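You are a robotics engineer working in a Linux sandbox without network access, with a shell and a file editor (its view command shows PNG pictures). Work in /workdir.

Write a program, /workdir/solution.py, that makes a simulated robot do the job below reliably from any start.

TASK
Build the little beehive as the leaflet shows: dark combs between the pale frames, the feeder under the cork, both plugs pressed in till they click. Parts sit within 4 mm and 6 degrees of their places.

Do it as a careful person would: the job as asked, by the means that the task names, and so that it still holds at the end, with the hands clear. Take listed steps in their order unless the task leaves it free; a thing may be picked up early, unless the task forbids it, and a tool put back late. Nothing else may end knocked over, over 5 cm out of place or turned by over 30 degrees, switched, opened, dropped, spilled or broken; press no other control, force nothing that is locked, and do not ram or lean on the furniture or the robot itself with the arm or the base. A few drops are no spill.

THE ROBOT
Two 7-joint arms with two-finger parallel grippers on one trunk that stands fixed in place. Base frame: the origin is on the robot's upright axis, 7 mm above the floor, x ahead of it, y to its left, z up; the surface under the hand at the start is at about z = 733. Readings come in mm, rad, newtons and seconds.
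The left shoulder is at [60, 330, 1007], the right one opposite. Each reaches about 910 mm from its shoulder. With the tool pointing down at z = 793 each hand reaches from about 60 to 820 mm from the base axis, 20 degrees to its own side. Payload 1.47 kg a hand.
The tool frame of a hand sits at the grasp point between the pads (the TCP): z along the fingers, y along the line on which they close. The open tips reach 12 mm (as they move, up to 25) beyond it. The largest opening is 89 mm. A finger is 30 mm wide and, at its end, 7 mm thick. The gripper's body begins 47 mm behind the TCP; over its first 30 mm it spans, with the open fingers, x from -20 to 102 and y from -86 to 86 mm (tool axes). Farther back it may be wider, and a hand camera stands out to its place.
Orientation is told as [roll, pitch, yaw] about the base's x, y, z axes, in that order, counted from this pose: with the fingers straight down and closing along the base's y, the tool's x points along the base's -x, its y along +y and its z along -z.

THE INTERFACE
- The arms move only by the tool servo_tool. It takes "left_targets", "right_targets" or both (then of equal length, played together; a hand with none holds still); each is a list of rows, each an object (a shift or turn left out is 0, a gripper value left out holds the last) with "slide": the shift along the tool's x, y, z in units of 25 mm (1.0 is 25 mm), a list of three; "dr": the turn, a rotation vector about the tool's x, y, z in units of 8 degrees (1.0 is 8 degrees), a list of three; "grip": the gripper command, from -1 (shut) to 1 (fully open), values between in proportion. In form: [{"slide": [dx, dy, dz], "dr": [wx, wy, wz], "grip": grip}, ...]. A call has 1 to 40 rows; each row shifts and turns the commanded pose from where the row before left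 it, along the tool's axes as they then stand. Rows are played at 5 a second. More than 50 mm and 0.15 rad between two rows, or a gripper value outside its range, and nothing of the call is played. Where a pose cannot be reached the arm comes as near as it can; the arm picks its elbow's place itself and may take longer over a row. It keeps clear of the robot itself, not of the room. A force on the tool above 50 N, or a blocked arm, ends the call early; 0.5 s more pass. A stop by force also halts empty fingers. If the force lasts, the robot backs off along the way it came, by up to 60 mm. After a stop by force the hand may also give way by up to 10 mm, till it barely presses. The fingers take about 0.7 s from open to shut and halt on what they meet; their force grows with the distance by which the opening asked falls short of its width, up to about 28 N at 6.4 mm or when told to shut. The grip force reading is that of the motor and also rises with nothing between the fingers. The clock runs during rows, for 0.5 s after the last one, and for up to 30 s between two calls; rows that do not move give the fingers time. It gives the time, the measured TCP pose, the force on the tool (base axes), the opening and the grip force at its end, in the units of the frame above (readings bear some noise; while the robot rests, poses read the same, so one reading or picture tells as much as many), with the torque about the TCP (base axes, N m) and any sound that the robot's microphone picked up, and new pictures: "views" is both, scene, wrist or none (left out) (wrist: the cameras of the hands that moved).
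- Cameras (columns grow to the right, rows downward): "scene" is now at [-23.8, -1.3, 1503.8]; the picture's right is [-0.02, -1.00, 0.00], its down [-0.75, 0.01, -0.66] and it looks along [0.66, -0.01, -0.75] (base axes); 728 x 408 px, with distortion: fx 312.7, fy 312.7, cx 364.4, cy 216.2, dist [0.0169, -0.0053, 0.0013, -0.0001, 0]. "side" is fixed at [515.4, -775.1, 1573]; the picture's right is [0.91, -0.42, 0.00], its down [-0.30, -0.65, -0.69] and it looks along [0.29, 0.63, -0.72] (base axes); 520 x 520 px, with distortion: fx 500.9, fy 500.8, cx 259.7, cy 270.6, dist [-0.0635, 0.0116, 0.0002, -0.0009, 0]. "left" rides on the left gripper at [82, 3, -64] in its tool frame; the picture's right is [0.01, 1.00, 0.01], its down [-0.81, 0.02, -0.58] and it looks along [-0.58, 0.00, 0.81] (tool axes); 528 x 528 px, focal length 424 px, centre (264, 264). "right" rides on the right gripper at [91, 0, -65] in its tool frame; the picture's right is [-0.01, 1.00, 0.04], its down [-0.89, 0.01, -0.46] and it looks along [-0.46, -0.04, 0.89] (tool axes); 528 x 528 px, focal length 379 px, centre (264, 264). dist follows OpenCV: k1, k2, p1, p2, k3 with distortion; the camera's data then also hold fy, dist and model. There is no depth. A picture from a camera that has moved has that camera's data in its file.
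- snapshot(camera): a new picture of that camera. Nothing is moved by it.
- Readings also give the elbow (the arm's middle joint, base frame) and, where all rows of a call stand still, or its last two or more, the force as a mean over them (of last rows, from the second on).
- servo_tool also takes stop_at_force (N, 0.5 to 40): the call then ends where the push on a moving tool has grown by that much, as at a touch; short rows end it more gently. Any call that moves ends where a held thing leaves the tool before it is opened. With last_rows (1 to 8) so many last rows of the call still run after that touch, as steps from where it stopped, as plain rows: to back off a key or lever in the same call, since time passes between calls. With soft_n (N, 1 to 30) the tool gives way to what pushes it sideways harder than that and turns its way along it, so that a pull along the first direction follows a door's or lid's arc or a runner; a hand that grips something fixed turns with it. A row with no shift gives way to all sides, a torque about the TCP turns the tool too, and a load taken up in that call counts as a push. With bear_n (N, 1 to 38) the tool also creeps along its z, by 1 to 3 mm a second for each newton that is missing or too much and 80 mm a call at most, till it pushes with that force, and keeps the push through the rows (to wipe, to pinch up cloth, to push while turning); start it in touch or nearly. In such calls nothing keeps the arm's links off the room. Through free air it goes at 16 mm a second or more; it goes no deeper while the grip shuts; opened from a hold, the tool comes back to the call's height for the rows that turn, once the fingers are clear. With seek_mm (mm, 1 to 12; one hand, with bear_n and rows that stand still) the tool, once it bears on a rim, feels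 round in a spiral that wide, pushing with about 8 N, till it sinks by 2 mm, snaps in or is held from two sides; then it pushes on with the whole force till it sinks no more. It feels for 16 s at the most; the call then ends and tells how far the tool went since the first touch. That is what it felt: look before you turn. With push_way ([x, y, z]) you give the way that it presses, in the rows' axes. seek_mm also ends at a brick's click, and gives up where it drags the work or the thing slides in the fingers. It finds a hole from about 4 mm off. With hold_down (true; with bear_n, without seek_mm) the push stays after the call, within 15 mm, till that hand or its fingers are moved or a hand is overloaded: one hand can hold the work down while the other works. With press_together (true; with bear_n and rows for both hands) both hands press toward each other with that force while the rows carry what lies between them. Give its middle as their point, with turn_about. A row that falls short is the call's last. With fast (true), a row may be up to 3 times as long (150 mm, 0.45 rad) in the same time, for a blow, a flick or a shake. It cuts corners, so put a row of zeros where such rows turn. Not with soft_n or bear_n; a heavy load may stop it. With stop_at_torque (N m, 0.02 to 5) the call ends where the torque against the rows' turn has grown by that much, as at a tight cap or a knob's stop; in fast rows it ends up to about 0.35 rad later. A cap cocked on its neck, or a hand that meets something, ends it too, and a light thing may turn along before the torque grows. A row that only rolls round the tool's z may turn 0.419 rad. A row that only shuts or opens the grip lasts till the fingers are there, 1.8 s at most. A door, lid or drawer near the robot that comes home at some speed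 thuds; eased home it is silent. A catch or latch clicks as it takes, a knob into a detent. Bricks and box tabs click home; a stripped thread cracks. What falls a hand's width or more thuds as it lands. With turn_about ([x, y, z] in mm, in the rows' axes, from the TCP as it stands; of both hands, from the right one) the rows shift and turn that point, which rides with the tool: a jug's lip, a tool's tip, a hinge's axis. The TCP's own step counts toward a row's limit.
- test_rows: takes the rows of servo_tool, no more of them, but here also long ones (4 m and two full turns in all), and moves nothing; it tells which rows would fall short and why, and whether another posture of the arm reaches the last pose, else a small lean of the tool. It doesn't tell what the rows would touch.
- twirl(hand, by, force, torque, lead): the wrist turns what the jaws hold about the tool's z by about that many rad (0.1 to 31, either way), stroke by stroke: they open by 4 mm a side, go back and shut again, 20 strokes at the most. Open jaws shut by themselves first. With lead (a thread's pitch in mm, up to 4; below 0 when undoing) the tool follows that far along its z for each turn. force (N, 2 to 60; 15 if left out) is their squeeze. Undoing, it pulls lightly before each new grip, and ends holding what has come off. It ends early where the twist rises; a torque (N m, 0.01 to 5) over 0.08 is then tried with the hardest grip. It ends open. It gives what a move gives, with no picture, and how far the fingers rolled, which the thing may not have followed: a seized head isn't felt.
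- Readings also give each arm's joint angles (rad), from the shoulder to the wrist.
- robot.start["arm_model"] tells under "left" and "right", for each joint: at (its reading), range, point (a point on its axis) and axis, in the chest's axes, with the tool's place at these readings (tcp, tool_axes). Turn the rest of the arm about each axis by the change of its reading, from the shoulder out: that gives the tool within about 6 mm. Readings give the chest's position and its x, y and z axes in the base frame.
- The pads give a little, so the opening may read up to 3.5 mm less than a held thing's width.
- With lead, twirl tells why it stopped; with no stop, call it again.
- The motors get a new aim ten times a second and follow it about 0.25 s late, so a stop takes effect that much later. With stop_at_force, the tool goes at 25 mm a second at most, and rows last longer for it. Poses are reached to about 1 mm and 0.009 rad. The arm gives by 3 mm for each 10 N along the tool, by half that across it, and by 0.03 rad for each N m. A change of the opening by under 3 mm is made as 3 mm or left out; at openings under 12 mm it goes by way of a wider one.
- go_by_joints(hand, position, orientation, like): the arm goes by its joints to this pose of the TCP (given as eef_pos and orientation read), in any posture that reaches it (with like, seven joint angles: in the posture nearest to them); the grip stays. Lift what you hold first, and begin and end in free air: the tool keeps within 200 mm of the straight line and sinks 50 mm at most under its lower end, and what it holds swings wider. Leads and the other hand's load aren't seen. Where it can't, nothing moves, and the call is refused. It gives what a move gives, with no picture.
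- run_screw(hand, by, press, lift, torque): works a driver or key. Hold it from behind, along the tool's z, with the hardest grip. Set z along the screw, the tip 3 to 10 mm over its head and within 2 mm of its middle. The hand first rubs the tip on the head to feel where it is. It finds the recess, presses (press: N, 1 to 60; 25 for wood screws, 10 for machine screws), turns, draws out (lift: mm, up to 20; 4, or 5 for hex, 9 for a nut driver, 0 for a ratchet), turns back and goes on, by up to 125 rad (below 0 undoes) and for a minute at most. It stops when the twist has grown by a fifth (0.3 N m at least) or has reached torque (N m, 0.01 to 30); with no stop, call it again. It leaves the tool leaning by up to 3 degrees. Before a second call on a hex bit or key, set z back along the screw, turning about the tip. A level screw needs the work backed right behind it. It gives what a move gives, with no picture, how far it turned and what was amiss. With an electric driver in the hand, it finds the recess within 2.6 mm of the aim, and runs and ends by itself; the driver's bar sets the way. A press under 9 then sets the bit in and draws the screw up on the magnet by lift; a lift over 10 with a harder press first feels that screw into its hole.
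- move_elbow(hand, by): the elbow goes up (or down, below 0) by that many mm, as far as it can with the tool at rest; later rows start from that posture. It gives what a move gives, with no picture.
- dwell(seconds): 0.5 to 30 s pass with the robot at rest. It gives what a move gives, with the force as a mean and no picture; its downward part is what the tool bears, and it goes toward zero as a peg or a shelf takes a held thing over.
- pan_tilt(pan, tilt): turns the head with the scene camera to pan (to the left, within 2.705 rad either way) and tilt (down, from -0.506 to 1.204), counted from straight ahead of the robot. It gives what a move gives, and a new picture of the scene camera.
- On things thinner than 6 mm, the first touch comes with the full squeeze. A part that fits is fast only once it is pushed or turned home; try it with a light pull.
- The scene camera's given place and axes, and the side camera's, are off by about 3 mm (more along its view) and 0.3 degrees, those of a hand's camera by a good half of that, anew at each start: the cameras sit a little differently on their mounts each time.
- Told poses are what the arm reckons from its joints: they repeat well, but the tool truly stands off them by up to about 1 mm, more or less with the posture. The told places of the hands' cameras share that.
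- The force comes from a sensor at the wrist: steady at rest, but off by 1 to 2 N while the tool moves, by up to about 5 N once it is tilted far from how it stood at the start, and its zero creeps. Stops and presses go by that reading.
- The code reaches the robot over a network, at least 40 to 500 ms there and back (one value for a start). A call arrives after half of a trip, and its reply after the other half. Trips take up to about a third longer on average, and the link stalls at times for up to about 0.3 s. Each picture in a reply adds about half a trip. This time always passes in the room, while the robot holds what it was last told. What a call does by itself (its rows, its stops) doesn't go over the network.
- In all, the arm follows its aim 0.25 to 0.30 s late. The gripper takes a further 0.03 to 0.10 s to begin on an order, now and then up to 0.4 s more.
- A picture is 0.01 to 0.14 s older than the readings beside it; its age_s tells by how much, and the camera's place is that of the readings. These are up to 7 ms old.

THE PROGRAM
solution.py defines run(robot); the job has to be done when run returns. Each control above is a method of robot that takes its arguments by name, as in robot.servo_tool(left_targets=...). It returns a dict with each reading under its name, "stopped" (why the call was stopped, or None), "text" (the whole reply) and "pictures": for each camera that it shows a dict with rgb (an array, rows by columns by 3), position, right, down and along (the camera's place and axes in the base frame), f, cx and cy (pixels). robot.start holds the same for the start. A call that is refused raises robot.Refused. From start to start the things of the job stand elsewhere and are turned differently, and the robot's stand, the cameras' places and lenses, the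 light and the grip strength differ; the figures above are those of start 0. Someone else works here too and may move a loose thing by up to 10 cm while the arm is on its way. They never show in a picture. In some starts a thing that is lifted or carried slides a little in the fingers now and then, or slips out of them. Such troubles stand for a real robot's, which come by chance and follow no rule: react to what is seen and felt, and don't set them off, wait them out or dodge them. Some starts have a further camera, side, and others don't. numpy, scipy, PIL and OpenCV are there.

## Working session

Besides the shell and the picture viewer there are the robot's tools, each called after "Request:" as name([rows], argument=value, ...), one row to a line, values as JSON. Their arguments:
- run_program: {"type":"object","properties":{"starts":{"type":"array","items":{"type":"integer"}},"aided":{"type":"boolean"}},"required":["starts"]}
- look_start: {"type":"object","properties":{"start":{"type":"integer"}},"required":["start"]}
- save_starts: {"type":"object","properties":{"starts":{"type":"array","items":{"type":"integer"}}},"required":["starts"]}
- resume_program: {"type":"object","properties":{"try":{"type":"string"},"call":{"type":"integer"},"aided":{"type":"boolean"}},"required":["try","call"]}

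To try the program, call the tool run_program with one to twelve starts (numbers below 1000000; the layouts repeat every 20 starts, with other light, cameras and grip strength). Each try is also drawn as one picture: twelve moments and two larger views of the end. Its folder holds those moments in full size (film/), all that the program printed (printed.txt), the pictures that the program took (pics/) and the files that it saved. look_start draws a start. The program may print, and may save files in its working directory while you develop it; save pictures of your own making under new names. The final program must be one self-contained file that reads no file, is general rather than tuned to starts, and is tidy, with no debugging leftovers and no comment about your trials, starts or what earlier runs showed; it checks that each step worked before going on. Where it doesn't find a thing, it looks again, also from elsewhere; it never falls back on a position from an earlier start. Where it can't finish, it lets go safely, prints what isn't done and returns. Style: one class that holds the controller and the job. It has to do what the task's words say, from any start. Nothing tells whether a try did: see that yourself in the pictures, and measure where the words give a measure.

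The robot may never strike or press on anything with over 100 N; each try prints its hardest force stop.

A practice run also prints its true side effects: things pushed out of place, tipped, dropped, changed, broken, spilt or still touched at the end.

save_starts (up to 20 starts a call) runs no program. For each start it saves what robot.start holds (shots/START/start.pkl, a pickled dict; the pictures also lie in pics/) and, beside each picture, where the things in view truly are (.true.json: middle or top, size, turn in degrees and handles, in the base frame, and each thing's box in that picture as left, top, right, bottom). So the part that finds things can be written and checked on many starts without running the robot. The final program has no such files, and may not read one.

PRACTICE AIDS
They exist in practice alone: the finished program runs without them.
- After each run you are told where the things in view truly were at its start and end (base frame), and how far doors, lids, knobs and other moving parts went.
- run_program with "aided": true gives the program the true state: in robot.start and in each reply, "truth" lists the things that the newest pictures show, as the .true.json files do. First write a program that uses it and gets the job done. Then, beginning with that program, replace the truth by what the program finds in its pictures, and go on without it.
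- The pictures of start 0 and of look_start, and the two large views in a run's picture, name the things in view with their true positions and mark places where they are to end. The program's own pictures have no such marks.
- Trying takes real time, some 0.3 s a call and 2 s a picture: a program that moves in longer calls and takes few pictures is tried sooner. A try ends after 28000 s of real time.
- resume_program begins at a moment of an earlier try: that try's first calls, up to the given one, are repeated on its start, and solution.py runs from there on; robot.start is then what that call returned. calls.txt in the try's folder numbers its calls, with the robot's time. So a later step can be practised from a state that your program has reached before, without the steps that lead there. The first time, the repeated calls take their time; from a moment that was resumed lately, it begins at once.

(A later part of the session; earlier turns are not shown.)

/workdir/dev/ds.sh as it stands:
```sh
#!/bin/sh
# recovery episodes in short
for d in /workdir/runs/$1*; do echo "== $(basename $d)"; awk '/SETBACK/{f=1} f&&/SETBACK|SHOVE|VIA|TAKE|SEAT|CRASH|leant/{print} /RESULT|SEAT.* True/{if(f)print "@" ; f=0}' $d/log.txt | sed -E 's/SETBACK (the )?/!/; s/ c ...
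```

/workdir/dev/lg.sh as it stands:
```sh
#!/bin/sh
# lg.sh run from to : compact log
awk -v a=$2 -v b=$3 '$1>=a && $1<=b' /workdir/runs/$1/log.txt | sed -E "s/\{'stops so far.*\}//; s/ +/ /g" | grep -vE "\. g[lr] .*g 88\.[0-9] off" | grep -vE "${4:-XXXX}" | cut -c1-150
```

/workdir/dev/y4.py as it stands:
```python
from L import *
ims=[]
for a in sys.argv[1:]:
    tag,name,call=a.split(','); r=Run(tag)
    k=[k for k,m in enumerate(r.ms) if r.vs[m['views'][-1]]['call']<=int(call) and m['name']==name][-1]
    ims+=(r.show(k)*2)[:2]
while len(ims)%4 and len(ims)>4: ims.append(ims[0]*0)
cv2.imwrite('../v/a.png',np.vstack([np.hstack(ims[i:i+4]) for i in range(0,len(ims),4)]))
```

Request:
run_program(starts=[108,109,110,111,112,113,114,115,116,117,118,119])

```text
start 108: the program ran to its end; ended at 930 s after 565 calls; force stops 0; side effects: none; picture: runs/033_start108/film.png
truly, at the start (base frame, mm): hive floor middle [629.0, -81.0, 754.0], turned -28.0 degrees; yellow hive body middle [897.0, -364.0, 797.0], turned 90.0 degrees; pale wax frame middle [727.0, -456.0, 803.0], turned -88.0 degrees; dark comb frame middle [721.0, -237.0, 803.0], turned -88.0 degrees; dark comb frame middle [726.0, -412.0, 803.0], turned -88.0 degrees; dark comb frame middle [725.0, -369.0, 803.0], turned -88.0 degrees; pale wax frame middle [724.0, -325.0, 803.0], turned -88.0 degrees; green feeder middle [722.0, -281.0, 803.0], turned -88.0 degrees; crown board middle [880.0, -113.0, 750.0], turned -80.0 degrees; blue entrance slide middle [640.0, 187.0, 768.0], turned -88.0 degrees; zinc hive roof middle [820.0, 271.0, 773.0], turned 67.0 degrees; cork bung middle [566.0, 168.0, 749.0], turned -18.0 degrees; red cell plug middle [656.0, 95.0, 752.0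], turned 16.0 degrees
truly, at the end (base frame, mm): hive floor middle [512.0, -12.0, 754.0], turned -31.0 degrees; yellow hive body middle [515.0, -5.0, 818.0], turned -31.0 degrees; pale wax frame middle [446.0, 43.0, 821.0], turned -31.0 degrees; dark comb frame middle [475.0, 26.0, 821.0], turned -31.0 degrees; dark comb frame middle [532.0, -9.0, 821.0], turned -31.0 degrees; dark comb frame middle [503.0, 8.0, 821.0], turned -31.0 degrees; pale wax frame middle [561.0, -26.0, 821.0], turned -31.0 degrees; green feeder middle [589.0, -43.0, 821.0], turned -31.0 degrees; crown board middle [518.0, 1.0, 879.0], turned -31.0 degrees; blue entrance slide middle [477.0, -68.0, 789.0], turned 149.0 degrees; zinc hive roof middle [519.0, 0.0, 893.0], turned -31.0 degrees; cork bung middle [589.0, -43.0, 879.0], turned -49.0 degrees; red cell plug middle [518.0, 1.0, 876.0], turned 15.0 degrees
Setback: the floor is no longer where it was
Setback: the roof is no longer where it was
The hive is built.
t 930 real 1030 calls 565 pics 197

start 109: the program ran to its end; ended at 995 s after 578 calls; force stops 0; side effects: none; picture: runs/033_start109/film.png
truly, at the start (base frame, mm): hive floor middle [596.0, 50.0, 755.0], turned -177.0 degrees; yellow hive body middle [883.0, -218.0, 798.0], turned -101.0 degrees; pale wax frame middle [698.0, -328.0, 804.0], turned -85.0 degrees; dark comb frame middle [679.0, -106.0, 804.0], turned -85.0 degrees; dark comb frame middle [694.0, -284.0, 804.0], turned -85.0 degrees; dark comb frame middle [690.0, -239.0, 804.0], turned -85.0 degrees; pale wax frame middle [687.0, -195.0, 804.0], turned -85.0 degrees; green feeder middle [683.0, -151.0, 804.0], turned -85.0 degrees; crown board middle [819.0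, 74.0, 750.0], turned -85.0 degrees; blue entrance slide middle [574.0, 305.0, 768.0], turned -85.0 degrees; zinc hive roof middle [753.0, 401.0, 773.0], turned -6.0 degrees; cork bung middle [540.0, 198.0, 749.0], turned 82.0 degrees; red cell plug middle [569.0, 364.0, 754.0], turned -85.0 degrees
truly, at the end (base frame, mm): hive floor middle [507.0, 49.0, 755.0], turned -177.0 degrees; yellow hive body middle [507.0, 39.0, 820.0], turned -177.0 degrees; pale wax frame middle [457.0, 32.0, 823.0], turned 3.0 degrees; dark comb frame middle [491.0, 33.0, 823.0], turned 3.0 degrees; dark comb frame middle [525.0, 35.0, 823.0], turned 3.0 degrees; dark comb frame middle [558.0, 36.0, 823.0], turned 3.0 degrees; pale wax frame middle [593.0, 38.0, 823.0], turned 3.0 degrees; green feeder middle [424.0, 29.0, 823.0], turned 3.0 degrees; crown board middle [508.0, 34.0, 882.0], turned -177.0 degrees; blue entrance slide middle [504.0, 114.0, 790.0], turned 3.0 degrees; zinc hive roof middle [508.0, 35.0, 895.0], turned 3.0 degrees; cork bung middle [423.0, 30.0, 881.0], turned 55.0 degrees; red cell plug middle [508.0, 34.0, 878.0], turned -112.0 degrees
Setback: the floor slipped out of the fingers
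Setback: the crown does not sit in its seat
The hive is built.
t 995 real 1053 calls 578 pics 204

start 110: the program ran to its end; ended at 799 s after 517 calls; force stops 0; side effects: none; picture: runs/033_start110/film.png
truly, at the start (base frame, mm): hive floor middle [529.0, 32.0, 760.0], turned -112.0 degrees; yellow hive body middle [831.0, -346.0, 803.0], turned -23.0 degrees; pale wax frame middle [587.0, -419.0, 808.0], turned -96.0 degrees; dark comb frame middle [610.0, -201.0, 808.0], turned -96.0 degrees; dark comb frame middle [592.0, -375.0, 808.0], turned -96.0 degrees; dark comb frame middle [596.0, -331.0, 808.0], turned -96.0 degrees; pale wax frame middle [601.0, -288.0, 808.0], turned -96.0 degrees; green feeder middle [606.0, -244.0, 808.0], turned -96.0 degrees; crown board middle [723.0, 4.0, 755.0], turned -105.0 degrees; blue entrance slide middle [585.0, 231.0, 773.0], turned -96.0 degrees; zinc hive roof middle [769.0, 355.0, 778.0], turned 55.0 degrees; cork bung middle [365.0, 116.0, 754.0], turned 34.0 degrees; red cell plug middle [591.0, 284.0, 759.0], turned -96.0 degrees
truly, at the end (base frame, mm): hive floor middle [481.0, 15.0, 760.0], turned -113.0 degrees; yellow hive body middle [490.0, 11.0, 824.0], turned -113.0 degrees; pale wax frame middle [475.0, -37.0, 826.0], turned -113.0 degrees; dark comb frame middle [514.0, 55.0, 826.0], turned -113.0 degrees; dark comb frame middle [489.0, -6.0, 826.0], turned -113.0 degrees; dark comb frame middle [501.0, 24.0, 826.0], turned -113.0 degrees; pale wax frame middle [527.0, 86.0, 826.0], turned -113.0 degrees; green feeder middle [462.0, -67.0, 826.0], turned -113.0 degrees; crown board middle [494.0, 10.0, 885.0], turned -113.0 degrees; blue entrance slide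 middle [421.0, 40.0, 794.0], turned 67.0 degrees; zinc hive roof middle [496.0, 11.0, 898.0], turned 67.0 degrees; cork bung middle [462.0, -67.0, 884.0], turned 11.0 degrees; red cell plug middle [494.0, 10.0, 881.0], turned -170.0 degrees
Setback: the plug slipped out of the fingers
The hive is built.
t 799 real 904 calls 514 pics 174

start 111: the program ran to its end; ended at 1532 s after 788 calls; force stops 3, the hardest at 77 N; side effects: none; picture: runs/033_start111/film.png
truly, at the start (base frame, mm): hive floor middle [588.0, -40.0, 756.0], turned 53.0 degrees; yellow hive body middle [800.0, -522.0, 799.0], turned 135.0 degrees; pale wax frame middle [578.0, -470.0, 805.0], turned -101.0 degrees; dark comb frame middle [621.0, -252.0, 805.0], turned -101.0 degrees; dark comb frame middle [587.0, -426.0, 805.0], turned -101.0 degrees; dark comb frame middle [595.0, -383.0, 805.0], turned -101.0 degrees; pale wax frame middle [604.0, -339.0, 805.0], turned -101.0 degrees; green feeder middle [613.0, -296.0, 805.0], turned -101.0 degrees; crown board middle [826.0, -149.0, 751.0], turned -97.0 degrees; blue entrance slide middle [636.0, 181.0, 769.0], turned -101.0 degrees; zinc hive roof middle [869.0, 218.0, 774.0], turned -104.0 degrees; cork bung middle [576.0, 181.0, 751.0], turned 169.0 degrees; red cell plug middle [689.0, 165.0, 754.0], turned 26.0 degrees
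truly, at the end (base frame, mm): hive floor middle [495.0, -35.0, 756.0], turned 88.0 degrees; yellow hive body middle [486.0, -35.0, 821.0], turned 88.0 degrees; pale wax frame middle [481.0, 16.0, 823.0], turned -91.0 degrees; dark comb frame middle [479.0, -52.0, 823.0], turned -92.0 degrees; dark comb frame middle [481.0, -18.0, 823.0], turned -91.0 degrees; dark comb frame middle [478.0, -85.0, 823.0], turned -91.0 degrees; pale wax frame middle [478.0, -119.0, 823.0], turned -91.0 degrees; green feeder middle [483.0, 49.0, 823.0], turned -91.0 degrees; crown board middle [480.0, -36.0, 882.0], turned 88.0 degrees; blue entrance slide middle [561.0, -38.0, 791.0], turned -92.0 degrees; zinc hive roof middle [869.0, 218.0, 774.0], turned -104.0 degrees; cork bung middle [576.0, 181.0, 751.0], turned 169.0 degrees; red cell plug middle [771.0, 224.0, 751.0], turned -12.0 degrees
Setback: the crown is no longer where it was
Setback: the plug slipped out of the fingers
Setback: no hand can get at the plug
Setback: no hand can get at the plug
Setback: no hand can get at the plug
Setback: no hand can get at the plug
Setback: no hand can get at the plug
Setback: no hand can get at the plug
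Setback: no hand can get at the plug
Setback: the arm was stopped on its way
Setback: the arm was stopped on its way
Setback: the arm was stopped on its way
Setback: no hand can get at the plug
Setback: no hand can get at the plug
Not in place: plug, cork, roof
t 1532 real 1717 calls 788 pics 311

start 112: the program ran to its end; ended at 1006 s after 541 calls; force stops 0; side effects: none; picture: runs/033_start112/film.png
truly, at the start (base frame, mm): hive floor middle [563.0, 53.0, 747.0], turned 93.0 degrees; yellow hive body middle [874.0, -286.0, 791.0], turned 62.0 degrees; pale wax frame middle [645.0, -368.0, 797.0], turned -92.0 degrees; dark comb frame middle [652.0, -140.0, 797.0], turned -92.0 degrees; dark comb frame middle [647.0, -323.0, 797.0], turned -92.0 degrees; dark comb frame middle [648.0, -277.0, 797.0], turned -92.0 degrees; pale wax frame middle [650.0, -232.0, 797.0], turned -92.0 degrees; green feeder middle [651.0, -186.0, 797.0], turned -92.0 degrees; crown board middle [818.0, 50.0, 742.0], turned 71.0 degrees; blue entrance slide middle [596.0, 282.0, 761.0], turned -92.0 degrees; zinc hive roof middle [775.0, 321.0, 766.0], turned -13.0 degrees; cork bung middle [414.0, 201.0, 741.0], turned -67.0 degrees; red cell plug middle [598.0, 337.0, 746.0], turned -92.0 degrees
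truly, at the end (base frame, mm): hive floor middle [472.0, 31.0, 747.0], turned 94.0 degrees; yellow hive body middle [463.0, 29.0, 813.0], turned 94.0 degrees; pale wax frame middle [455.0, 81.0, 816.0], turned -86.0 degrees; dark comb frame middle [462.0, -24.0, 816.0], turned -86.0 degrees; dark comb frame middle [459.0, 12.0, 816.0], turned -86.0 degrees; dark comb frame middle [456.0, 46.0, 816.0], turned -86.0 degrees; pale wax frame middle [463.0, -58.0, 816.0], turned -86.0 degrees; green feeder middle [451.0, 115.0, 816.0], turned -86.0 degrees; crown board middle [458.0, 28.0, 877.0], turned 94.0 degrees; blue entrance slide middle [540.0, 35.0, 783.0], turned -86.0 degrees; zinc hive roof middle [458.0, 28.0, 891.0], turned -87.0 degrees; cork bung middle [453.0, 115.0, 876.0], turned -148.0 degrees; red cell plug middle [458.0, 28.0, 873.0], turned -118.0 degrees
Setback: the cork is no longer where it was
The hive is built.
t 1006 real 1067 calls 541 pics 189

start 113: the program ran to its end; ended at 832 s after 478 calls; force stops 0; side effects: none; picture: runs/033_start113/film.png
truly, at the start (base frame, mm): hive floor middle [481.0, -39.0, 748.0], turned 95.0 degrees; yellow hive body middle [811.0, -411.0, 792.0], turned -76.0 degrees; pale wax frame middle [605.0, -430.0, 798.0], turned -97.0 degrees; dark comb frame middle [631.0, -204.0, 798.0], turned -97.0 degrees; dark comb frame middle [610.0, -385.0, 798.0], turned -97.0 degrees; dark comb frame middle [615.0, -339.0, 798.0], turned -97.0 degrees; pale wax frame middle [621.0, -294.0, 798.0], turned -97.0 degrees; green feeder middle [626.0, -249.0, 798.0], turned -97.0 degrees; crown board middle [709.0, -46.0, 743.0], turned -174.0 degrees; blue entrance slide middle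 [611.0, 222.0, 762.0], turned -97.0 degrees; zinc hive roof middle [815.0, 368.0, 767.0], turned 180.0 degrees; cork bung middle [517.0, 160.0, 742.0], turned 24.0 degrees; red cell plug middle [624.0, 156.0, 745.0], turned -14.0 degrees
truly, at the end (base frame, mm): hive floor middle [467.0, -15.0, 748.0], turned 95.0 degrees; yellow hive body middle [458.0, -17.0, 814.0], turned 95.0 degrees; pale wax frame middle [448.0, 34.0, 817.0], turned -85.0 degrees; dark comb frame middle [458.0, -69.0, 817.0], turned -85.0 degrees; dark comb frame middle [455.0, -35.0, 817.0], turned -85.0 degrees; dark comb frame middle [451.0, -1.0, 817.0], turned -85.0 degrees; pale wax frame middle [460.0, -104.0, 817.0], turned -85.0 degrees; green feeder middle [446.0, 68.0, 817.0], turned -85.0 degrees; crown board middle [452.0, -18.0, 878.0], turned 95.0 degrees; blue entrance slide middle [535.0, -9.0, 784.0], turned -85.0 degrees; zinc hive roof middle [453.0, -19.0, 892.0], turned 95.0 degrees; cork bung middle [444.0, 68.0, 877.0], turned 29.0 degrees; red cell plug middle [452.0, -18.0, 874.0], turned -38.0 degrees
The hive is built.
t 832 real 925 calls 478 pics 159

start 114: the program ran to its end; ended at 807 s after 488 calls; force stops 0; side effects: none; picture: runs/033_start114/film.png
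truly, at the start (base frame, mm): hive floor middle [572.0, 41.0, 749.0], turned 66.0 degrees; yellow hive body middle [892.0, -330.0, 794.0], turned -64.0 degrees; pale wax frame middle [602.0, -366.0, 800.0], turned -94.0 degrees; dark comb frame middle [620.0, -136.0, 800.0], turned -94.0 degrees; dark comb frame middle [606.0, -320.0, 800.0], turned -94.0 degrees; dark comb frame middle [609.0, -274.0, 800.0], turned -94.0 degrees; pale wax frame middle [613.0, -228.0, 800.0], turned -94.0 degrees; green feeder middle [616.0, -182.0, 800.0], turned -94.0 degrees; crown board middle [825.0, 34.0, 744.0], turned -94.0 degrees; blue entrance slide middle [582.0, 287.0, 763.0], turned -94.0 degrees; zinc hive roof middle [776.0, 319.0, 768.0], turned -99.0 degrees; cork bung middle [580.0, 478.0, 743.0], turned 42.0 degrees; red cell plug middle [517.0, 232.0, 746.0], turned -87.0 degrees
truly, at the end (base frame, mm): hive floor middle [453.0, 29.0, 749.0], turned 66.0 degrees; yellow hive body middle [444.0, 32.0, 816.0], turned 66.0 degrees; pale wax frame middle [462.0, 82.0, 819.0], turned -114.0 degrees; dark comb frame middle [419.0, -14.0, 819.0], turned -114.0 degrees; dark comb frame middle [446.0, 50.0, 819.0], turned -114.0 degrees; dark comb frame middle [433.0, 18.0, 819.0], turned -114.0 degrees; pale wax frame middle [403.0, -46.0, 819.0], turned -114.0 degrees; green feeder middle [475.0, 114.0, 819.0], turned -114.0 degrees; crown board middle [440.0, 33.0, 880.0], turned 66.0 degrees; blue entrance slide middle [516.0, 1.0, 785.0], turned -114.0 degrees; zinc hive roof middle [439.0, 32.0, 894.0], turned -114.0 degrees; cork bung middle [476.0, 113.0, 879.0], turned -11.0 degrees; red cell plug middle [440.0, 33.0, 876.0], turned -112.0 degrees
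The hive is built.
t 807 real 905 calls 488 pics 165

start 115: the program ran to its end; ended at 1197 s after 578 calls; force stops 0; side effects: none; picture: runs/033_start115/film.png
truly, at the start (base frame, mm): hive floor middle [544.0, -49.0, 761.0], turned 66.0 degrees; yellow hive body middle [861.0, -389.0, 804.0], turned 50.0 degrees; pale wax frame middle [592.0, -460.0, 810.0], turned -104.0 degrees; dark comb frame middle [645.0, -246.0, 810.0], turned -104.0 degrees; dark comb frame middle [603.0, -417.0, 810.0], turned -104.0 degrees; dark comb frame middle [614.0, -374.0, 810.0], turned -104.0 degrees; pale wax frame middle [624.0, -331.0, 810.0], turned -104.0 degrees; green feeder middle [635.0, -289.0, 810.0], turned -104.0 degrees; crown board middle [779.0, -98.0, 756.0], turned -102.0 degrees; blue entrance slide middle [679.0, 184.0, 774.0], turned -104.0 degrees; zinc hive roof middle [928.0, 288.0, 779.0], turned -78.0 degrees; cork bung middle [576.0, 139.0, 756.0], turned -136.0 degrees; red cell plug middle [633.0, 134.0, 758.0], turned -134.0 degrees
truly, at the end (base frame, mm): hive floor middle [480.0, -16.0, 761.0], turned 66.0 degrees; yellow hive body middle [471.0, -13.0, 825.0], turned 66.0 degrees; pale wax frame middle [486.0, 35.0, 828.0], turned -113.0 degrees; dark comb frame middle [473.0, 4.0, 828.0], turned -114.0 degrees; dark comb frame middle [460.0, -26.0, 828.0], turned -114.0 degrees; dark comb frame middle [447.0, -57.0, 828.0], turned -114.0 degrees; pale wax frame middle [433.0, -87.0, 828.0], turned -114.0 degrees; green feeder middle [501.0, 65.0, 828.0], turned -114.0 degrees; crown board middle [467.0, -12.0, 886.0], turned 66.0 degrees; blue entrance slide middle [540.0, -43.0, 795.0], turned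 -113.0 degrees; zinc hive roof middle [467.0, -11.0, 899.0], turned 66.0 degrees; cork bung middle [500.0, 65.0, 885.0], turned -159.0 degrees; red cell plug middle [467.0, -12.0, 883.0], turned -157.0 degrees
Setback: the crown does not sit in its seat
Setback: the roof slipped out of the fingers
The hive is built.
t 1197 real 1204 calls 578 pics 200

start 116: the program ran to its end; ended at 793 s after 482 calls; force stops 0; side effects: none; picture: runs/033_start116/film.png
truly, at the start (base frame, mm): hive floor middle [634.0, -109.0, 745.0], turned 166.0 degrees; yellow hive body middle [889.0, -407.0, 788.0], turned 170.0 degrees; pale wax frame middle [622.0, -475.0, 794.0], turned -105.0 degrees; dark comb frame middle [678.0, -262.0, 794.0], turned -105.0 degrees; dark comb frame middle [633.0, -432.0, 794.0], turned -105.0 degrees; dark comb frame middle [644.0, -390.0, 794.0], turned -105.0 degrees; pale wax frame middle [655.0, -347.0, 794.0], turned -105.0 degrees; green feeder middle [667.0, -304.0, 794.0], turned -105.0 degrees; crown board middle [879.0, -128.0, 741.0], turned -109.0 degrees; blue entrance slide middle [717.0, 168.0, 759.0], turned -105.0 degrees; zinc hive roof middle [898.0, 206.0, 764.0], turned -113.0 degrees; cork bung middle [617.0, 62.0, 740.0], turned 84.0 degrees; red cell plug middle [694.0, 70.0, 743.0], turned 0.0 degrees
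truly, at the end (base frame, mm): hive floor middle [480.0, -60.0, 745.0], turned 166.0 degrees; yellow hive body middle [479.0, -70.0, 810.0], turned 166.0 degrees; pale wax frame middle [429.0, -62.0, 812.0], turned -13.0 degrees; dark comb frame middle [494.0, -79.0, 812.0], turned -14.0 degrees; dark comb frame middle [462.0, -71.0, 812.0], turned 167.0 degrees; dark comb frame middle [526.0, -87.0, 812.0], turned -14.0 degrees; pale wax frame middle [559.0, -94.0, 812.0], turned -13.0 degrees; green feeder middle [397.0, -55.0, 812.0], turned -13.0 degrees; crown board middle [478.0, -74.0, 871.0], turned 166.0 degrees; blue entrance slide middle [496.0, 3.0, 780.0], turned 167.0 degrees; zinc hive roof middle [479.0, -75.0, 884.0], turned 167.0 degrees; cork bung middle [396.0, -54.0, 870.0], turned 71.0 degrees; red cell plug middle [478.0, -74.0, 868.0], turned -14.0 degrees
The hive is built.
t 793 real 880 calls 482 pics 163

start 117: the program ran to its end; ended at 918 s after 541 calls; force stops 0; side effects: none; picture: runs/033_start117/film.png
truly, at the start (base frame, mm): hive floor middle [580.0, 70.0, 763.0], turned -84.0 degrees; yellow hive body middle [922.0, -344.0, 805.0], turned -88.0 degrees; pale wax frame middle [712.0, -377.0, 810.0], turned -93.0 degrees; dark comb frame middle [724.0, -164.0, 810.0], turned -93.0 degrees; dark comb frame middle [715.0, -334.0, 810.0], turned -93.0 degrees; dark comb frame middle [717.0, -292.0, 810.0], turned -93.0 degrees; pale wax frame middle [720.0, -249.0, 810.0], turned -93.0 degrees; green feeder middle [722.0, -207.0, 810.0], turned -93.0 degrees; crown board middle [822.0, 146.0, 758.0], turned -177.0 degrees; blue entrance slide middle [679.0, 270.0, 776.0], turned -93.0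 degrees; zinc hive roof middle [885.0, 394.0, 781.0], turned 111.0 degrees; cork bung middle [719.0, 382.0, 761.0], turned -141.0 degrees; red cell plug middle [714.0, 306.0, 761.0], turned -97.0 degrees
truly, at the end (base frame, mm): hive floor middle [479.0, 1.0, 763.0], turned -84.0 degrees; yellow hive body middle [488.0, 2.0, 825.0], turned -84.0 degrees; pale wax frame middle [483.0, 83.0, 828.0], turned -84.0 degrees; dark comb frame middle [494.0, -13.0, 828.0], turned -84.0 degrees; dark comb frame middle [486.0, 51.0, 828.0], turned -84.0 degrees; dark comb frame middle [492.0, 19.0, 828.0], turned -84.0 degrees; pale wax frame middle [498.0, -46.0, 828.0], turned -84.0 degrees; green feeder middle [502.0, -77.0, 828.0], turned -84.0 degrees; crown board middle [492.0, 3.0, 884.0], turned -84.0 degrees; blue entrance slide middle [416.0, -6.0, 796.0], turned 97.0 degrees; zinc hive roof middle [492.0, 3.0, 897.0], turned 96.0 degrees; cork bung middle [501.0, -78.0, 884.0], turned 163.0 degrees; red cell plug middle [492.0, 3.0, 881.0], turned -150.0 degrees
Setback: the crown does not sit in its seat
The hive is built.
t 918 real 983 calls 541 pics 186

start 118: the program ran to its end; ended at 802 s after 473 calls; force stops 0; side effects: none; picture: runs/033_start118/film.png
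truly, at the start (base frame, mm): hive floor middle [597.0, 89.0, 750.0], turned 38.0 degrees; yellow hive body middle [910.0, -223.0, 792.0], turned -70.0 degrees; pale wax frame middle [720.0, -332.0, 797.0], turned -85.0 degrees; dark comb frame middle [703.0, -118.0, 797.0], turned -85.0 degrees; dark comb frame middle [717.0, -289.0, 797.0], turned -85.0 degrees; dark comb frame middle [713.0, -246.0, 797.0], turned -85.0 degrees; pale wax frame middle [710.0, -203.0, 797.0], turned -85.0 degrees; green feeder middle [706.0, -160.0, 797.0], turned -85.0 degrees; crown board middle [810.0, 173.0, 745.0], turned -67.0 degrees; blue entrance slide middle [599.0, 305.0, 763.0], turned -85.0 degrees; zinc hive roof middle [760.0, 448.0, 768.0], turned -99.0 degrees; cork bung middle [587.0, 493.0, 745.0], turned -82.0 degrees; red cell plug middle [639.0, 289.0, 747.0], turned -38.0 degrees
truly, at the end (base frame, mm): hive floor middle [480.0, -16.0, 750.0], turned 38.0 degrees; yellow hive body middle [473.0, -9.0, 812.0], turned 38.0 degrees; pale wax frame middle [406.0, -55.0, 815.0], turned 38.0 degrees; dark comb frame middle [483.0, 5.0, 815.0], turned -142.0 degrees; dark comb frame middle [457.0, -15.0, 815.0], turned 38.0 degrees; dark comb frame middle [431.0, -34.0, 815.0], turned 37.0 degrees; pale wax frame middle [509.0, 26.0, 815.0], turned -142.0 degrees; green feeder middle [535.0, 46.0, 815.0], turned -142.0 degrees; crown board middle [470.0, -5.0, 872.0], turned 37.0 degrees; blue entrance slide middle [518.0, -66.0, 783.0], turned -142.0 degrees; zinc hive roof middle [471.0, -5.0, 885.0], turned -143.0 degrees; cork bung middle [535.0, 45.0, 871.0], turned -132.0 degrees; red cell plug middle [470.0, -5.0, 869.0], turned -61.0 degrees
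The hive is built.
t 802 real 889 calls 473 pics 158

start 119: the program ran to its end; ended at 728 s after 442 calls; force stops 0; side effects: none; picture: runs/033_start119/film.png
truly, at the start (base frame, mm): hive floor middle [419.0, 25.0, 765.0], turned 5.0 degrees; yellow hive body middle [875.0, -361.0, 809.0], turned -159.0 degrees; pale wax frame middle [599.0, -416.0, 815.0], turned -93.0 degrees; dark comb frame middle [610.0, -188.0, 815.0], turned -93.0 degrees; dark comb frame middle [601.0, -371.0, 815.0], turned -93.0 degrees; dark comb frame middle [603.0, -325.0, 815.0], turned -93.0 degrees; pale wax frame middle [606.0, -279.0, 815.0], turned -93.0 degrees; green feeder middle [608.0, -234.0, 815.0], turned -93.0 degrees; crown board middle [713.0, -29.0, 760.0], turned 117.0 degrees; blue entrance slide middle [536.0, 233.0, 779.0], turned -93.0 degrees; zinc hive roof middle [751.0, 303.0, 783.0], turned 13.0 degrees; cork bung middle [454.0, 303.0, 759.0], turned 166.0 degrees; red cell plug middle [612.0, 175.0, 762.0], turned 91.0 degrees
truly, at the end (base frame, mm): hive floor middle [419.0, 25.0, 765.0], turned 5.0 degrees; yellow hive body middle [418.0, 34.0, 831.0], turned 5.0 degrees; pale wax frame middle [470.0, 44.0, 834.0], turned 5.0 degrees; dark comb frame middle [365.0, 35.0, 834.0], turned 5.0 degrees; dark comb frame middle [435.0, 40.0, 834.0], turned 5.0 degrees; dark comb frame middle [400.0, 38.0, 834.0], turned 5.0 degrees; pale wax frame middle [331.0, 32.0, 834.0], turned 5.0 degrees; green feeder middle [503.0, 46.0, 834.0], turned 5.0 degrees; crown board middle [416.0, 39.0, 895.0], turned 5.0 degrees; blue entrance slide middle [424.0, -43.0, 800.0], turned -175.0 degrees; zinc hive roof middle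 [416.0, 39.0, 909.0], turned 5.0 degrees; cork bung middle [503.0, 46.0, 894.0], turned 140.0 degrees; red cell plug middle [416.0, 39.0, 891.0], turned 66.0 degrees
The hive is built.
t 728 real 840 calls 442 pics 150
```

View /workdir/runs/033_start116/film.png

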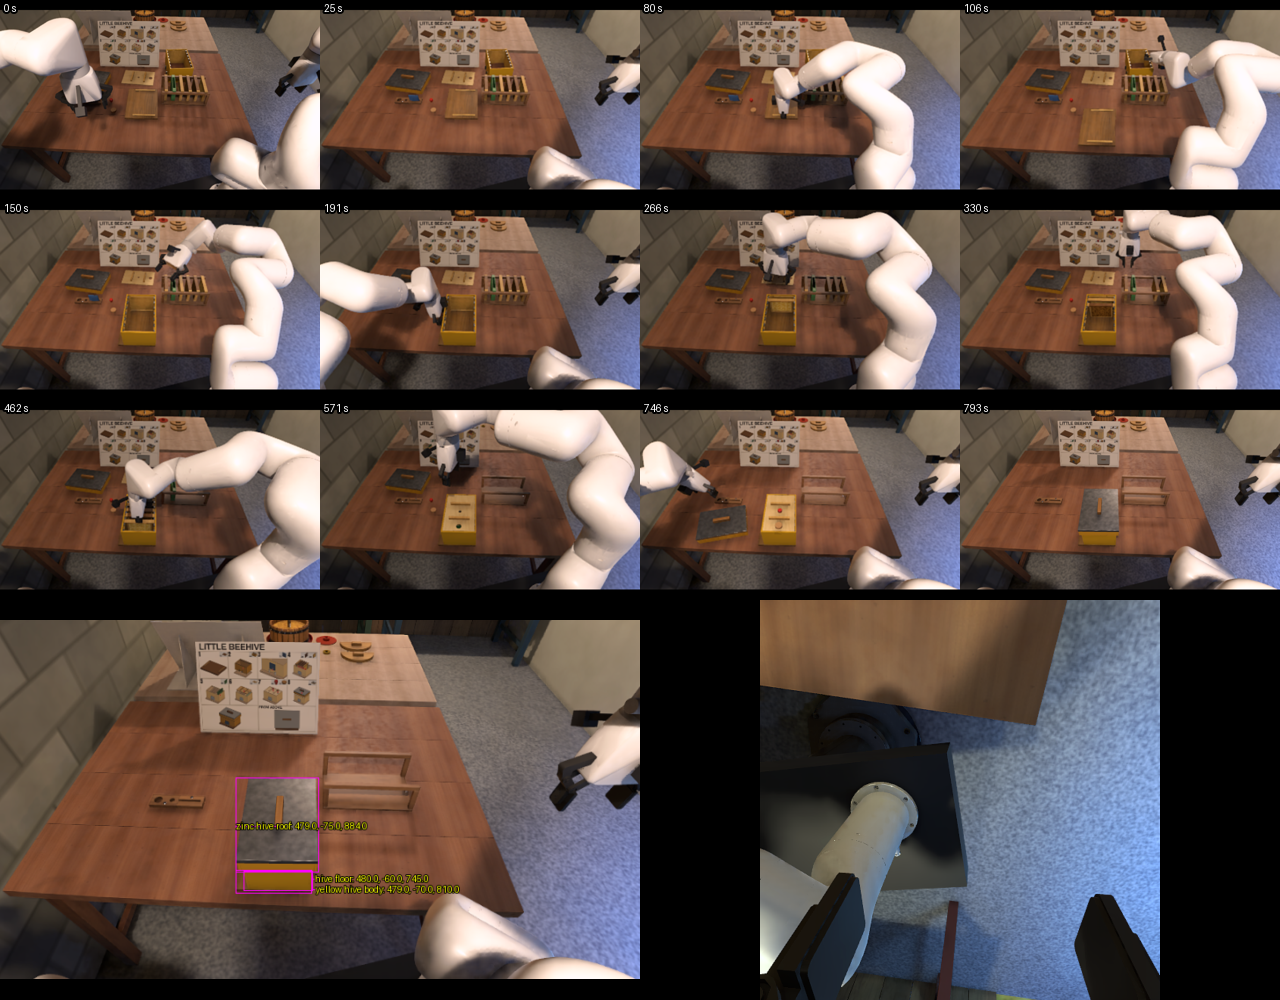

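```bash
cd /workdir && grep -c leant runs/033*/log.txt | tr '\n' ' '; sh dev/ds.sh 033 | cut -c1-1200; for s in 109 115 117; do grep -B8 "SEAT crown False" runs/033_start$s/log.txt | cut -c1-130; done
```

```text
runs/033_start108/log.txt:0 runs/033_start109/log.txt:0 runs/033_start110/log.txt:0 runs/033_start111/log.txt:0 runs/033_start112/log.txt:0 runs/033_start113/log.txt:0 runs/033_start114/log.txt:0 runs/033_start115/log.txt:0 runs/033_start116/log.txt:0 runs/033_start117/log.txt:0 runs/033_start118/log.txt:0 runs/033_start119/log.txt:0 == 033_start108
42 !floor is no longer where it was;79 TAKE right c0 l0 w9.6;114 VIA [520 -495 741] tilt 0>0 1s;114 TAKE right c3 l35 w11.7;136 TAKE right c0 l0 w11.7;164 SEAT True;
524 !roof is no longer where it was;538 TAKE left c4 l15 w85.8;564 SEAT True;
== 033_start109
49 !floor slipped out of the fingers;85 TAKE right c3 l25 w11.9;116 SEAT True;
417 !crown does not sit in its seat;429 TAKE right c0 l2 w11.2;461 SEAT True;
== 033_start110
375 !plug slipped out of the fingers;402 TAKE left c0 l1 w20.8;438 SEAT True;
== 033_start111
331 !crown is no longer where it was;375 TAKE right c0 l25 w11.2;408 SEAT True;
424 !plug slipped out of the fingers;467 SHOVE [536 112 757] tilt 94;467 !no hand can get at the plug;481 SHOVE [533 112 756] tilt 96;481 !no hand can get at the plug;495 SHOVE [532 112 758] tilt 96;495 !no hand can get at the plug;509 SHOVE [532 111 757] tilt 94;509 !no hand can get at the plug;522 SHOVE [534 111 758] tilt 102;522 !no hand can get at the plug;536 SHOVE [532 111 756] tilt 97;536 !no hand can get at the plug;602 SHOVE [545 109 744] tilt 64;602 !no hand can get at the plug;603 !arm was stopped on its way;607 !arm was stopped on its way;608 !arm was stopped on its way;677 SHOVE [771 251 765] tilt 163;677 !no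 hand can get at the plug;720 SHOVE [768 251 745] tilt 53;720 !no hand can get at the plug;778 SHOVE [778 233 755] tilt 93;785 SHOVED [1] [771 204 755] 26s;
== 033_start112
436 !cork is no longer where it was;471 TAKE left c0 l0 w33.8;508 SEAT True;
== 033_start113
== 033_start114
== 033_start115
367 !crown does not sit in its seat;379 TAKE left c0 l1 w11.1;407 SEAT True;
523 !roof slipped out of the fingers;550 TAKE left c0 l0 w17.0;577 SEAT True;
== 033_start116
== 033_start117
355 !crown does not sit in its seat;367 TAKE right c0 l1 w10.8;400 SEAT True;
== 033_start118
== 033_start119
414    . gl at [565.5 177.8 999.9] F [-1.2 0.2 -1.6] g 88.8 off [-0.1 0.3 0.6 0.2]
416    . gl at [469.7 45.7 1078.3] F [-0.9 0.5 0] g 88.8 off [-0.1 -0.1 -0.4 0.3]
417   m363 body v152+2 q 0.70 w 0.60 n 672 d [0.6 0.4 0.9 0.5 0 -0.1]
417   m364 body v152+2 q 0.66 w 0.63 n 652 d [0.6 0.4 0 0 0 -0.1]
417   m365 body v152+2 q 0.66 w 0.63 n 652 d [0 0.5 0 0 0 0]
417   m366 crown v152+2 q 0.68 w 0.54 n 647 d [-3.3 -0.1 3.2 -0.6 1.2 0.2]
417   m367 crown v152+2 q 0.47 w 0.43 n 610 d [-3.2 -0.7 0 0 0 0.3]
417   m368 crown v152+2 q 0.47 w 0.43 n 610 d [-0.1 -0.6 0 0 0 0.1]
417 SEAT crown False [3.5 0.1 3.2 0.5 -1.3 0.2]
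364    . gr at [538.4 -159.3 1033.8] F [0.6 0.6 -0.1] g 88.8 off [0.7 1.1 -0.3 0.2]
366    . gr at [478.1 49.8 1105.8] F [0 -0.2 0] g 88.8 off [0.3 1.2 -0.2 0.2]
367   m264 body v126+2 q 0.68 w 0.63 n 702 d [0.2 -0.3 0.3 -0.2 0 0]
367   m265 body v126+2 q 0.67 w 0.65 n 695 d [0.2 -0.2 0 0 0 0]
367   m266 body v126+2 q 0.67 w 0.65 n 695 d [0 -0.1 0 0 0 0]
367   m267 crown v126+2 q 0.74 w 0.69 n 671 d [-0.6 -2.2 3 -1.6 0.4 0.4]
367   m268 crown v126+2 q 0.47 w 0.45 n 618 d [-0.9 -1.9 0 0 0 0.1]
367   m269 crown v126+2 q 0.47 w 0.45 n 618 d [-0.4 0 0 0 0 -0.2]
367 SEAT crown False [-2.5 -0.3 3 -0.2 1.6 0.4]
352    . gl at [449.8 -23.4 1064.2] F [-0.3 -0.1 -0.2] g 88.8 off [-0.3 -0.2 -0.2 0.4]
354    . gl at [511.5 -48.7 1064.2] F [-0.2 -0.2 -0.4] g 88.8 off [0.5 0 -0.2 0.2]
355   m262 body v121+2 q 0.51 w 0.33 n 741 d [0.2 -0.1 1.4 0.3 -0.7 0.1]
355   m263 body v121+2 q 0.43 w 0.42 n 675 d [-0.3 -0.5 0 0 0 0.1]
355   m264 body v121+2 q 0.44 w 0.43 n 675 d [0.2 0 0 0 0 0]
355   m265 crown v121+2 q 0.60 w 0.50 n 667 d [0.1 1.1 4.2 1.5 0.1 -0.1]
355   m266 crown v121+2 q 0.32 w 0.31 n 648 d [0.1 0.7 0 0 0 -0.3] UNSURE
355   m267 crown v121+2 q 0.32 w 0.33 n 646 d [-0.1 0.6 0 0 0 -0.3] UNSURE
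355 SEAT crown False [-1.3 0.2 4.2 0.1 1.5 -0.1]
```

```bash
cd /workdir && sh dev/lg.sh 033_start109 390 411 "  m.* body v" | cut -c1-125;  sh dev/lg.sh 033_start115 346 360 | cut -c1-125
```

```text
391 . sl [0 0 0] at [215.2 520.3 1130.1] F [-0.7 0.4 0.1] g 32.9 off [0.2 0.3 0.1 0.1]
392 . gl at [811.5 116.2 815] F [-0.8 0.4 -0.2] g 32.9 off [0.2 -0.3 -0.4 0.1]
393 . sl [0 0 0] at [811.2 116.5 815.2] F [-0.6 0.5 -0.2] g 32.9 off [-0.1 0 -0.2 0.1]
394 m350 crown v146+0 q 0.66 w 0.62 n 107 d [-0.2 -0.1 0 0 0 0]
395 . sl [-16.9 0 36.3] stop6 at [811.3 117.1 775.3] F [-0.9 0.3 -0.7] g 32.9 off [0 0.6 -0.1 0.1]
396 m351 crown v147+0 q 0.57 w 0.58 n 76 d [-0.5 -0.1 0 0 0 -0.1]
397 . sl [0 0 0] at [811.1 117.1 775.2] F [-0.3 0.3 -0.8] g 11.5 off [-0.2 0.6 -0.2 0.1]
398 m352 crown held v148+0 q 0.58 w 0.47 n 70 d [0.1 0.4 0 -0.2 0.1 -0.1]
399 . sl [16.9 0 -36.3] at [810.6 117.2 815.5] F [-0.6 0.3 -1.8] g 11.5 off [-0.7 0.7 0.1 0.1]
400 m353 crown held v149+0 q 0.58 w 0.53 n 68 d [0.1 -0.1 0 0.3 0.1 0]
400 m354 crown held v149+0 q 0.66 w 0.47 n 70 d [0.1 -0.2 -0.9 -0.1 0.3 0]
400 m355 crown held v149+0 q 0.64 w 0.47 n 68 d [0.5 -0.3 -0.5 0.4 0.9 -0.1]
400 PATH 19 top 0 dq 0.57 0.1s
401 . sl [-51.7 220.5 -170.1] at [549.8 41.5 947.7] F [-1.5 0.6 -1.6] g 11.5 off [-0.5 1 0.3 0.2]
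402 m356 crown held v150+0 q 0.60 w 0.51 n 70 d [-0.2 0.3 0 -0.1 0.2 -0.1]
402 m357 crown held v150+0 q 0.65 w 0.57 n 70 d [-0.2 0.3 0.7 0.2 -0.1 -0.1]
402 m358 crown held v150+0 q 0.66 w 0.54 n 71 d [-0.4 0.4 0.4 -0.2 -0.5 0]
402 PRED [0.1 -0.1 -0.2 0 0.2 0 -0.1]
403 . sl [-0.4 -0.2 0.5] at [549.8 41.1 947.3] F [-1.5 0.5 -1.9] g 11.5 off [-0.7 0.4 0.6 0.2]
404 . sl [-10.2 0.1 21.9] stop6 at [550.3 40.6 922.3] F [-0.8 0.6 -1.8] g 11.5 off [-0.2 -0.1 -0.3 0.2]
405 m359 crown held v151+0 q 0.61 w 0.61 n 69 d [0.3 -0.2 0 -0.3 -0.3 0.1]
405 m360 crown held v151+0 q 0.62 w 0.44 n 71 d [0.1 -0.2 -0.3 -0.6 -0.4 0.2]
405 m361 crown held v151+0 q 0.62 w 0.50 n 68 d [0.4 -0.3 0.2 -0.2 -0.2 0.1]
405 m362 body v151+0 q 0.67 w 0.85 n 22 d [0.5 0 0 0 0 -0.1]
406 . sl [-2.8 0.2 6.5] at [550.1 40.4 915.1] F [-1.1 0.7 -1.7] g 11.5 off [-0.3 0 -0.5 0.3]
407 . sl [-5.1 0 10.7] stop5 at [549.9 40.6 908.9] F [-0.8 0.4 -0.3] g 11.5 TOUCH off [-0.5 0.2 5.2 0.6]
407 DOWN crown left 2.2
408 . sl [0 0 0] at [549.7 40.6 909] F [-1 0.7 -0.6] g 32.9 off [-0.2 0 0.1 0.5]
409 . sl [8.9 0 -19] at [550.3 40.3 930.2] F [-1.2 0.5 -0.7] g 32.9 off [0.2 -0.3 0.3 0.5]
410 . sl [2.1 0 -39.5] at [549.1 54.7 967.1] F [-1.1 0.4 -0.7] g 32.9 off [-0.5 -0.7 0.5 0.5]
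411 . gl at [484.6 75.2 1076.3] F [-1.4 0.4 -0.6] g 32.9 off [0.3 0.7 0.1 0.3]
346 . sr [-6.3 0.5 23.4] stop6 at [487.9 27.3 931.2] F [0.3 -0.2 -0.8] g 11.6 off [1.1 0 -0.4 0.2]
347 m254 crown held v123+0 q 0.63 w 0.58 n 117 d [-0.3 -0.1 0 -0.3 0.6 0]
347 m255 crown held v123+0 q 0.66 w 0.60 n 118 d [-0.3 -0.1 -0.3 -0.2 0.7 0]
347 m256 crown held v123+0 q 0.66 w 0.57 n 117 d [-0.4 -0.2 -0.3 -0.2 0.4 -0.1]
347 m257 body v123+0 q 0.73 w 0.63 n 56 d [0.1 0.7 0 0 0 0]
348 . sr [-1.9 0.2 6.7] at [487.9 27.3 924] F [0.1 0 -0.5] g 11.6 off [0.9 0.1 -0.7 0.2]
349 . sr [-2.9 0.2 11.4] stop5 at [487.2 27.5 919.7] F [0.1 0.1 0.7] g 11.6 TOUCH off [0.2 0.3 6.8 0.3]
349 DOWN crown left 3.8
350 . sr [2.3 -0.4 -8.7] at [488 27 929] F [0.2 -0.1 -1.1] g 11.6 off [1 -0.2 0.3 0.3]
351 m258 crown held v124+0 q 0.57 w 0.57 n 117 d [0.3 0.2 0 0 -0.8 0.1]
351 m259 crown held v124+0 q 0.61 w 0.59 n 118 d [-0.2 0.2 -0.3 -0.4 -2.2 0]
351 m260 crown held v124+0 q 0.68 w 0.64 n 102 d [-0.2 0.4 -0.4 -0.5 -2.5 0.1]
352 . sr [-0.9 -0.1 4] at [487.4 26.8 924.3] F [0.2 -0.1 -0.9] g 11.6 off [0.6 -0.3 -0.3 0.1]
353 . sr [-3.1 0.2 11.4] stop5 at [487.6 27.2 920] F [0 -0.1 1.1] g 11.6 TOUCH off [0.8 0.1 7.2 0.2]
353 DOWN crown left 4.2
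354 . sr [2.9 -0.5 -8.1] at [486.8 26.3 927.9] F [0.1 -0.1 -1] g 11.6 off [0 -0.8 -0.7 0.2]
355 m261 crown held v125+0 q 0.54 w 0.35 n 119 d [0.1 0.1 0 0.4 -0.8 0]
355 m262 crown held v125+0 q 0.66 w 0.56 n 102 d [-0.3 0.2 -0.3 0.2 -2.3 0]
355 m263 crown held v125+0 q 0.68 w 0.64 n 102 d [-0.5 0.4 -0.3 0 -2.7 -0.1]
356 . sr [-2 -1.1 3.5] at [487.5 25.2 924.5] F [0.3 0 -1] g 11.6 off [0.2 -0.5 -0.3 0.3]
357 . sr [-3.6 0.2 11.2] stop5 at [486.9 25.1 918.2] F [0.2 0.2 0.2] g 11.6 TOUCH off [-0.4 -0.6 5.2 0.2]
357 DOWN crown left 2.2
358 . sr [0 0 0] at [486.9 25.1 918.3] F [0.2 0 0.3] g 32.8 off [0 0 0.1 0]
359 . sr [6.4 0 -20] at [486.7 25.4 939.4] F [0.1 -0.1 0.1] g 32.8 off [-0.4 -0.1 0.2 0]
360 . sr [1.5 -0.1 -39.8] at [497 22.1 977.3] F [0.4 0 0.2] g 32.8 off [-0.1 0.2 -0.2 0]
```

```bash
cd /workdir && sh dev/lg.sh 033_start111 419 426 | cut -c1-135; sh dev/lg.sh 033_start111 596 612 "m[0-9]+ " | cut -c1-135; cd dev; python y4.py "033_start111,plug,467" "033_start111,plug,778"
```

```text
419 m315 plug v151+0 q 0.64 w 0.69 n 106 d [0 -0.3 0 0 0 0]
420 . sl [0 0 0] at [689.2 164.7 781] F [0 0.2 -0.3] g 20.9 off [0.3 -0.6 0.3 0.2]
421 m316 plug held v152+0 q 0.67 w 0.71 n 77 d [0.2 0 0 0 0.1 0]
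422 . sl [0 0 -50] at [688.6 165.1 830.6] F [-0.4 0 -0.5] g 20.9 off [-0.3 -0.2 -0.1 0.3]
423 m317 plug held v153+0 q 0.65 w 0.65 n 77 d [0 0.1 0 0.1 0.4 0]
423 m318 plug held v153+0 q 0.66 w 0.64 n 77 d [-0.1 0.1 0.1 0.2 0.6 0]
423 m319 plug held v153+0 q 0.70 w 0.67 n 77 d [-0.7 0.1 0.7 0.1 0.5 0]
423 PATH 14 top 9 dq 0.17 0.2s
424 . sl [-153.7 229 -125.5] at [596.7 91 933.4] F [-0.2 -0.2 -0.6] g 0.0 the held thing left the tool {'heard': 'thud'} off [125.9 102
424 SETBACK the plug slipped out of the fingers
425 . gl at [571.9 86.3 1065.3] F [0.4 0.3 -0.3] g 0.0 off [0.1 0.5 0.3 0.2]
426 . sl [0 0 0] at [572.2 86.1 1065.4] F [0 0.2 -0.3] g 88.7 off [0.4 0.3 0.4 0.1]
602 SHOVE plug [545.5 109.4 744.1] tilt 64
602 SETBACK no hand can get at the plug
603 . gl at [547.3 139.9 889.2] F [0.8 -2.3 10.6] g 87.3 the force on the tool passed its limit at 70 N (the readings are from after th
603 SETBACK the arm was stopped on its way
604 . sl [0 0 0] at [545.1 139.5 891.3] F [3.7 1.8 3.5] g 88.4 off [-2.2 -0.4 2.1 0.6]
605 . sl [1.1 1.7 -47.2] at [525.1 166.4 916.9] F [0.1 1 -0.1] g 88.7 off [0.9 1.3 -4.9 1.2]
606 . gl at [463.9 152.2 948.3] F [-0.4 1.1 -0.1] g 88.7 DQ 1.33 off [-0.1 0.2 0.1 0.2]
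607 . gl at [433.7 107.8 895.4] F [0 2.1 1.9] g 89.3 DQ 1.06 the force on the tool passed its limit at 63 N (the readings are from afte
607 SETBACK the arm was stopped on its way
608 . gl at [444.2 60.6 892.9] F [0.2 2.9 3.7] g 88.7 DQ 1.01 the force on the tool passed its limit at 77 N (the readings are from aft
608 SETBACK the arm was stopped on its way
609 . sl [0 0 0] at [444.5 60.8 893.1] F [-0.2 3.1 4.3] g 88.7 off [0.3 0.2 0.2 0.4]
610 . sl [0.2 -0.3 -45] at [413.2 91.1 902.5] F [0 1.4 -0.1] g 88.7 off [0.3 -0.1 -0.7 0.7]
```

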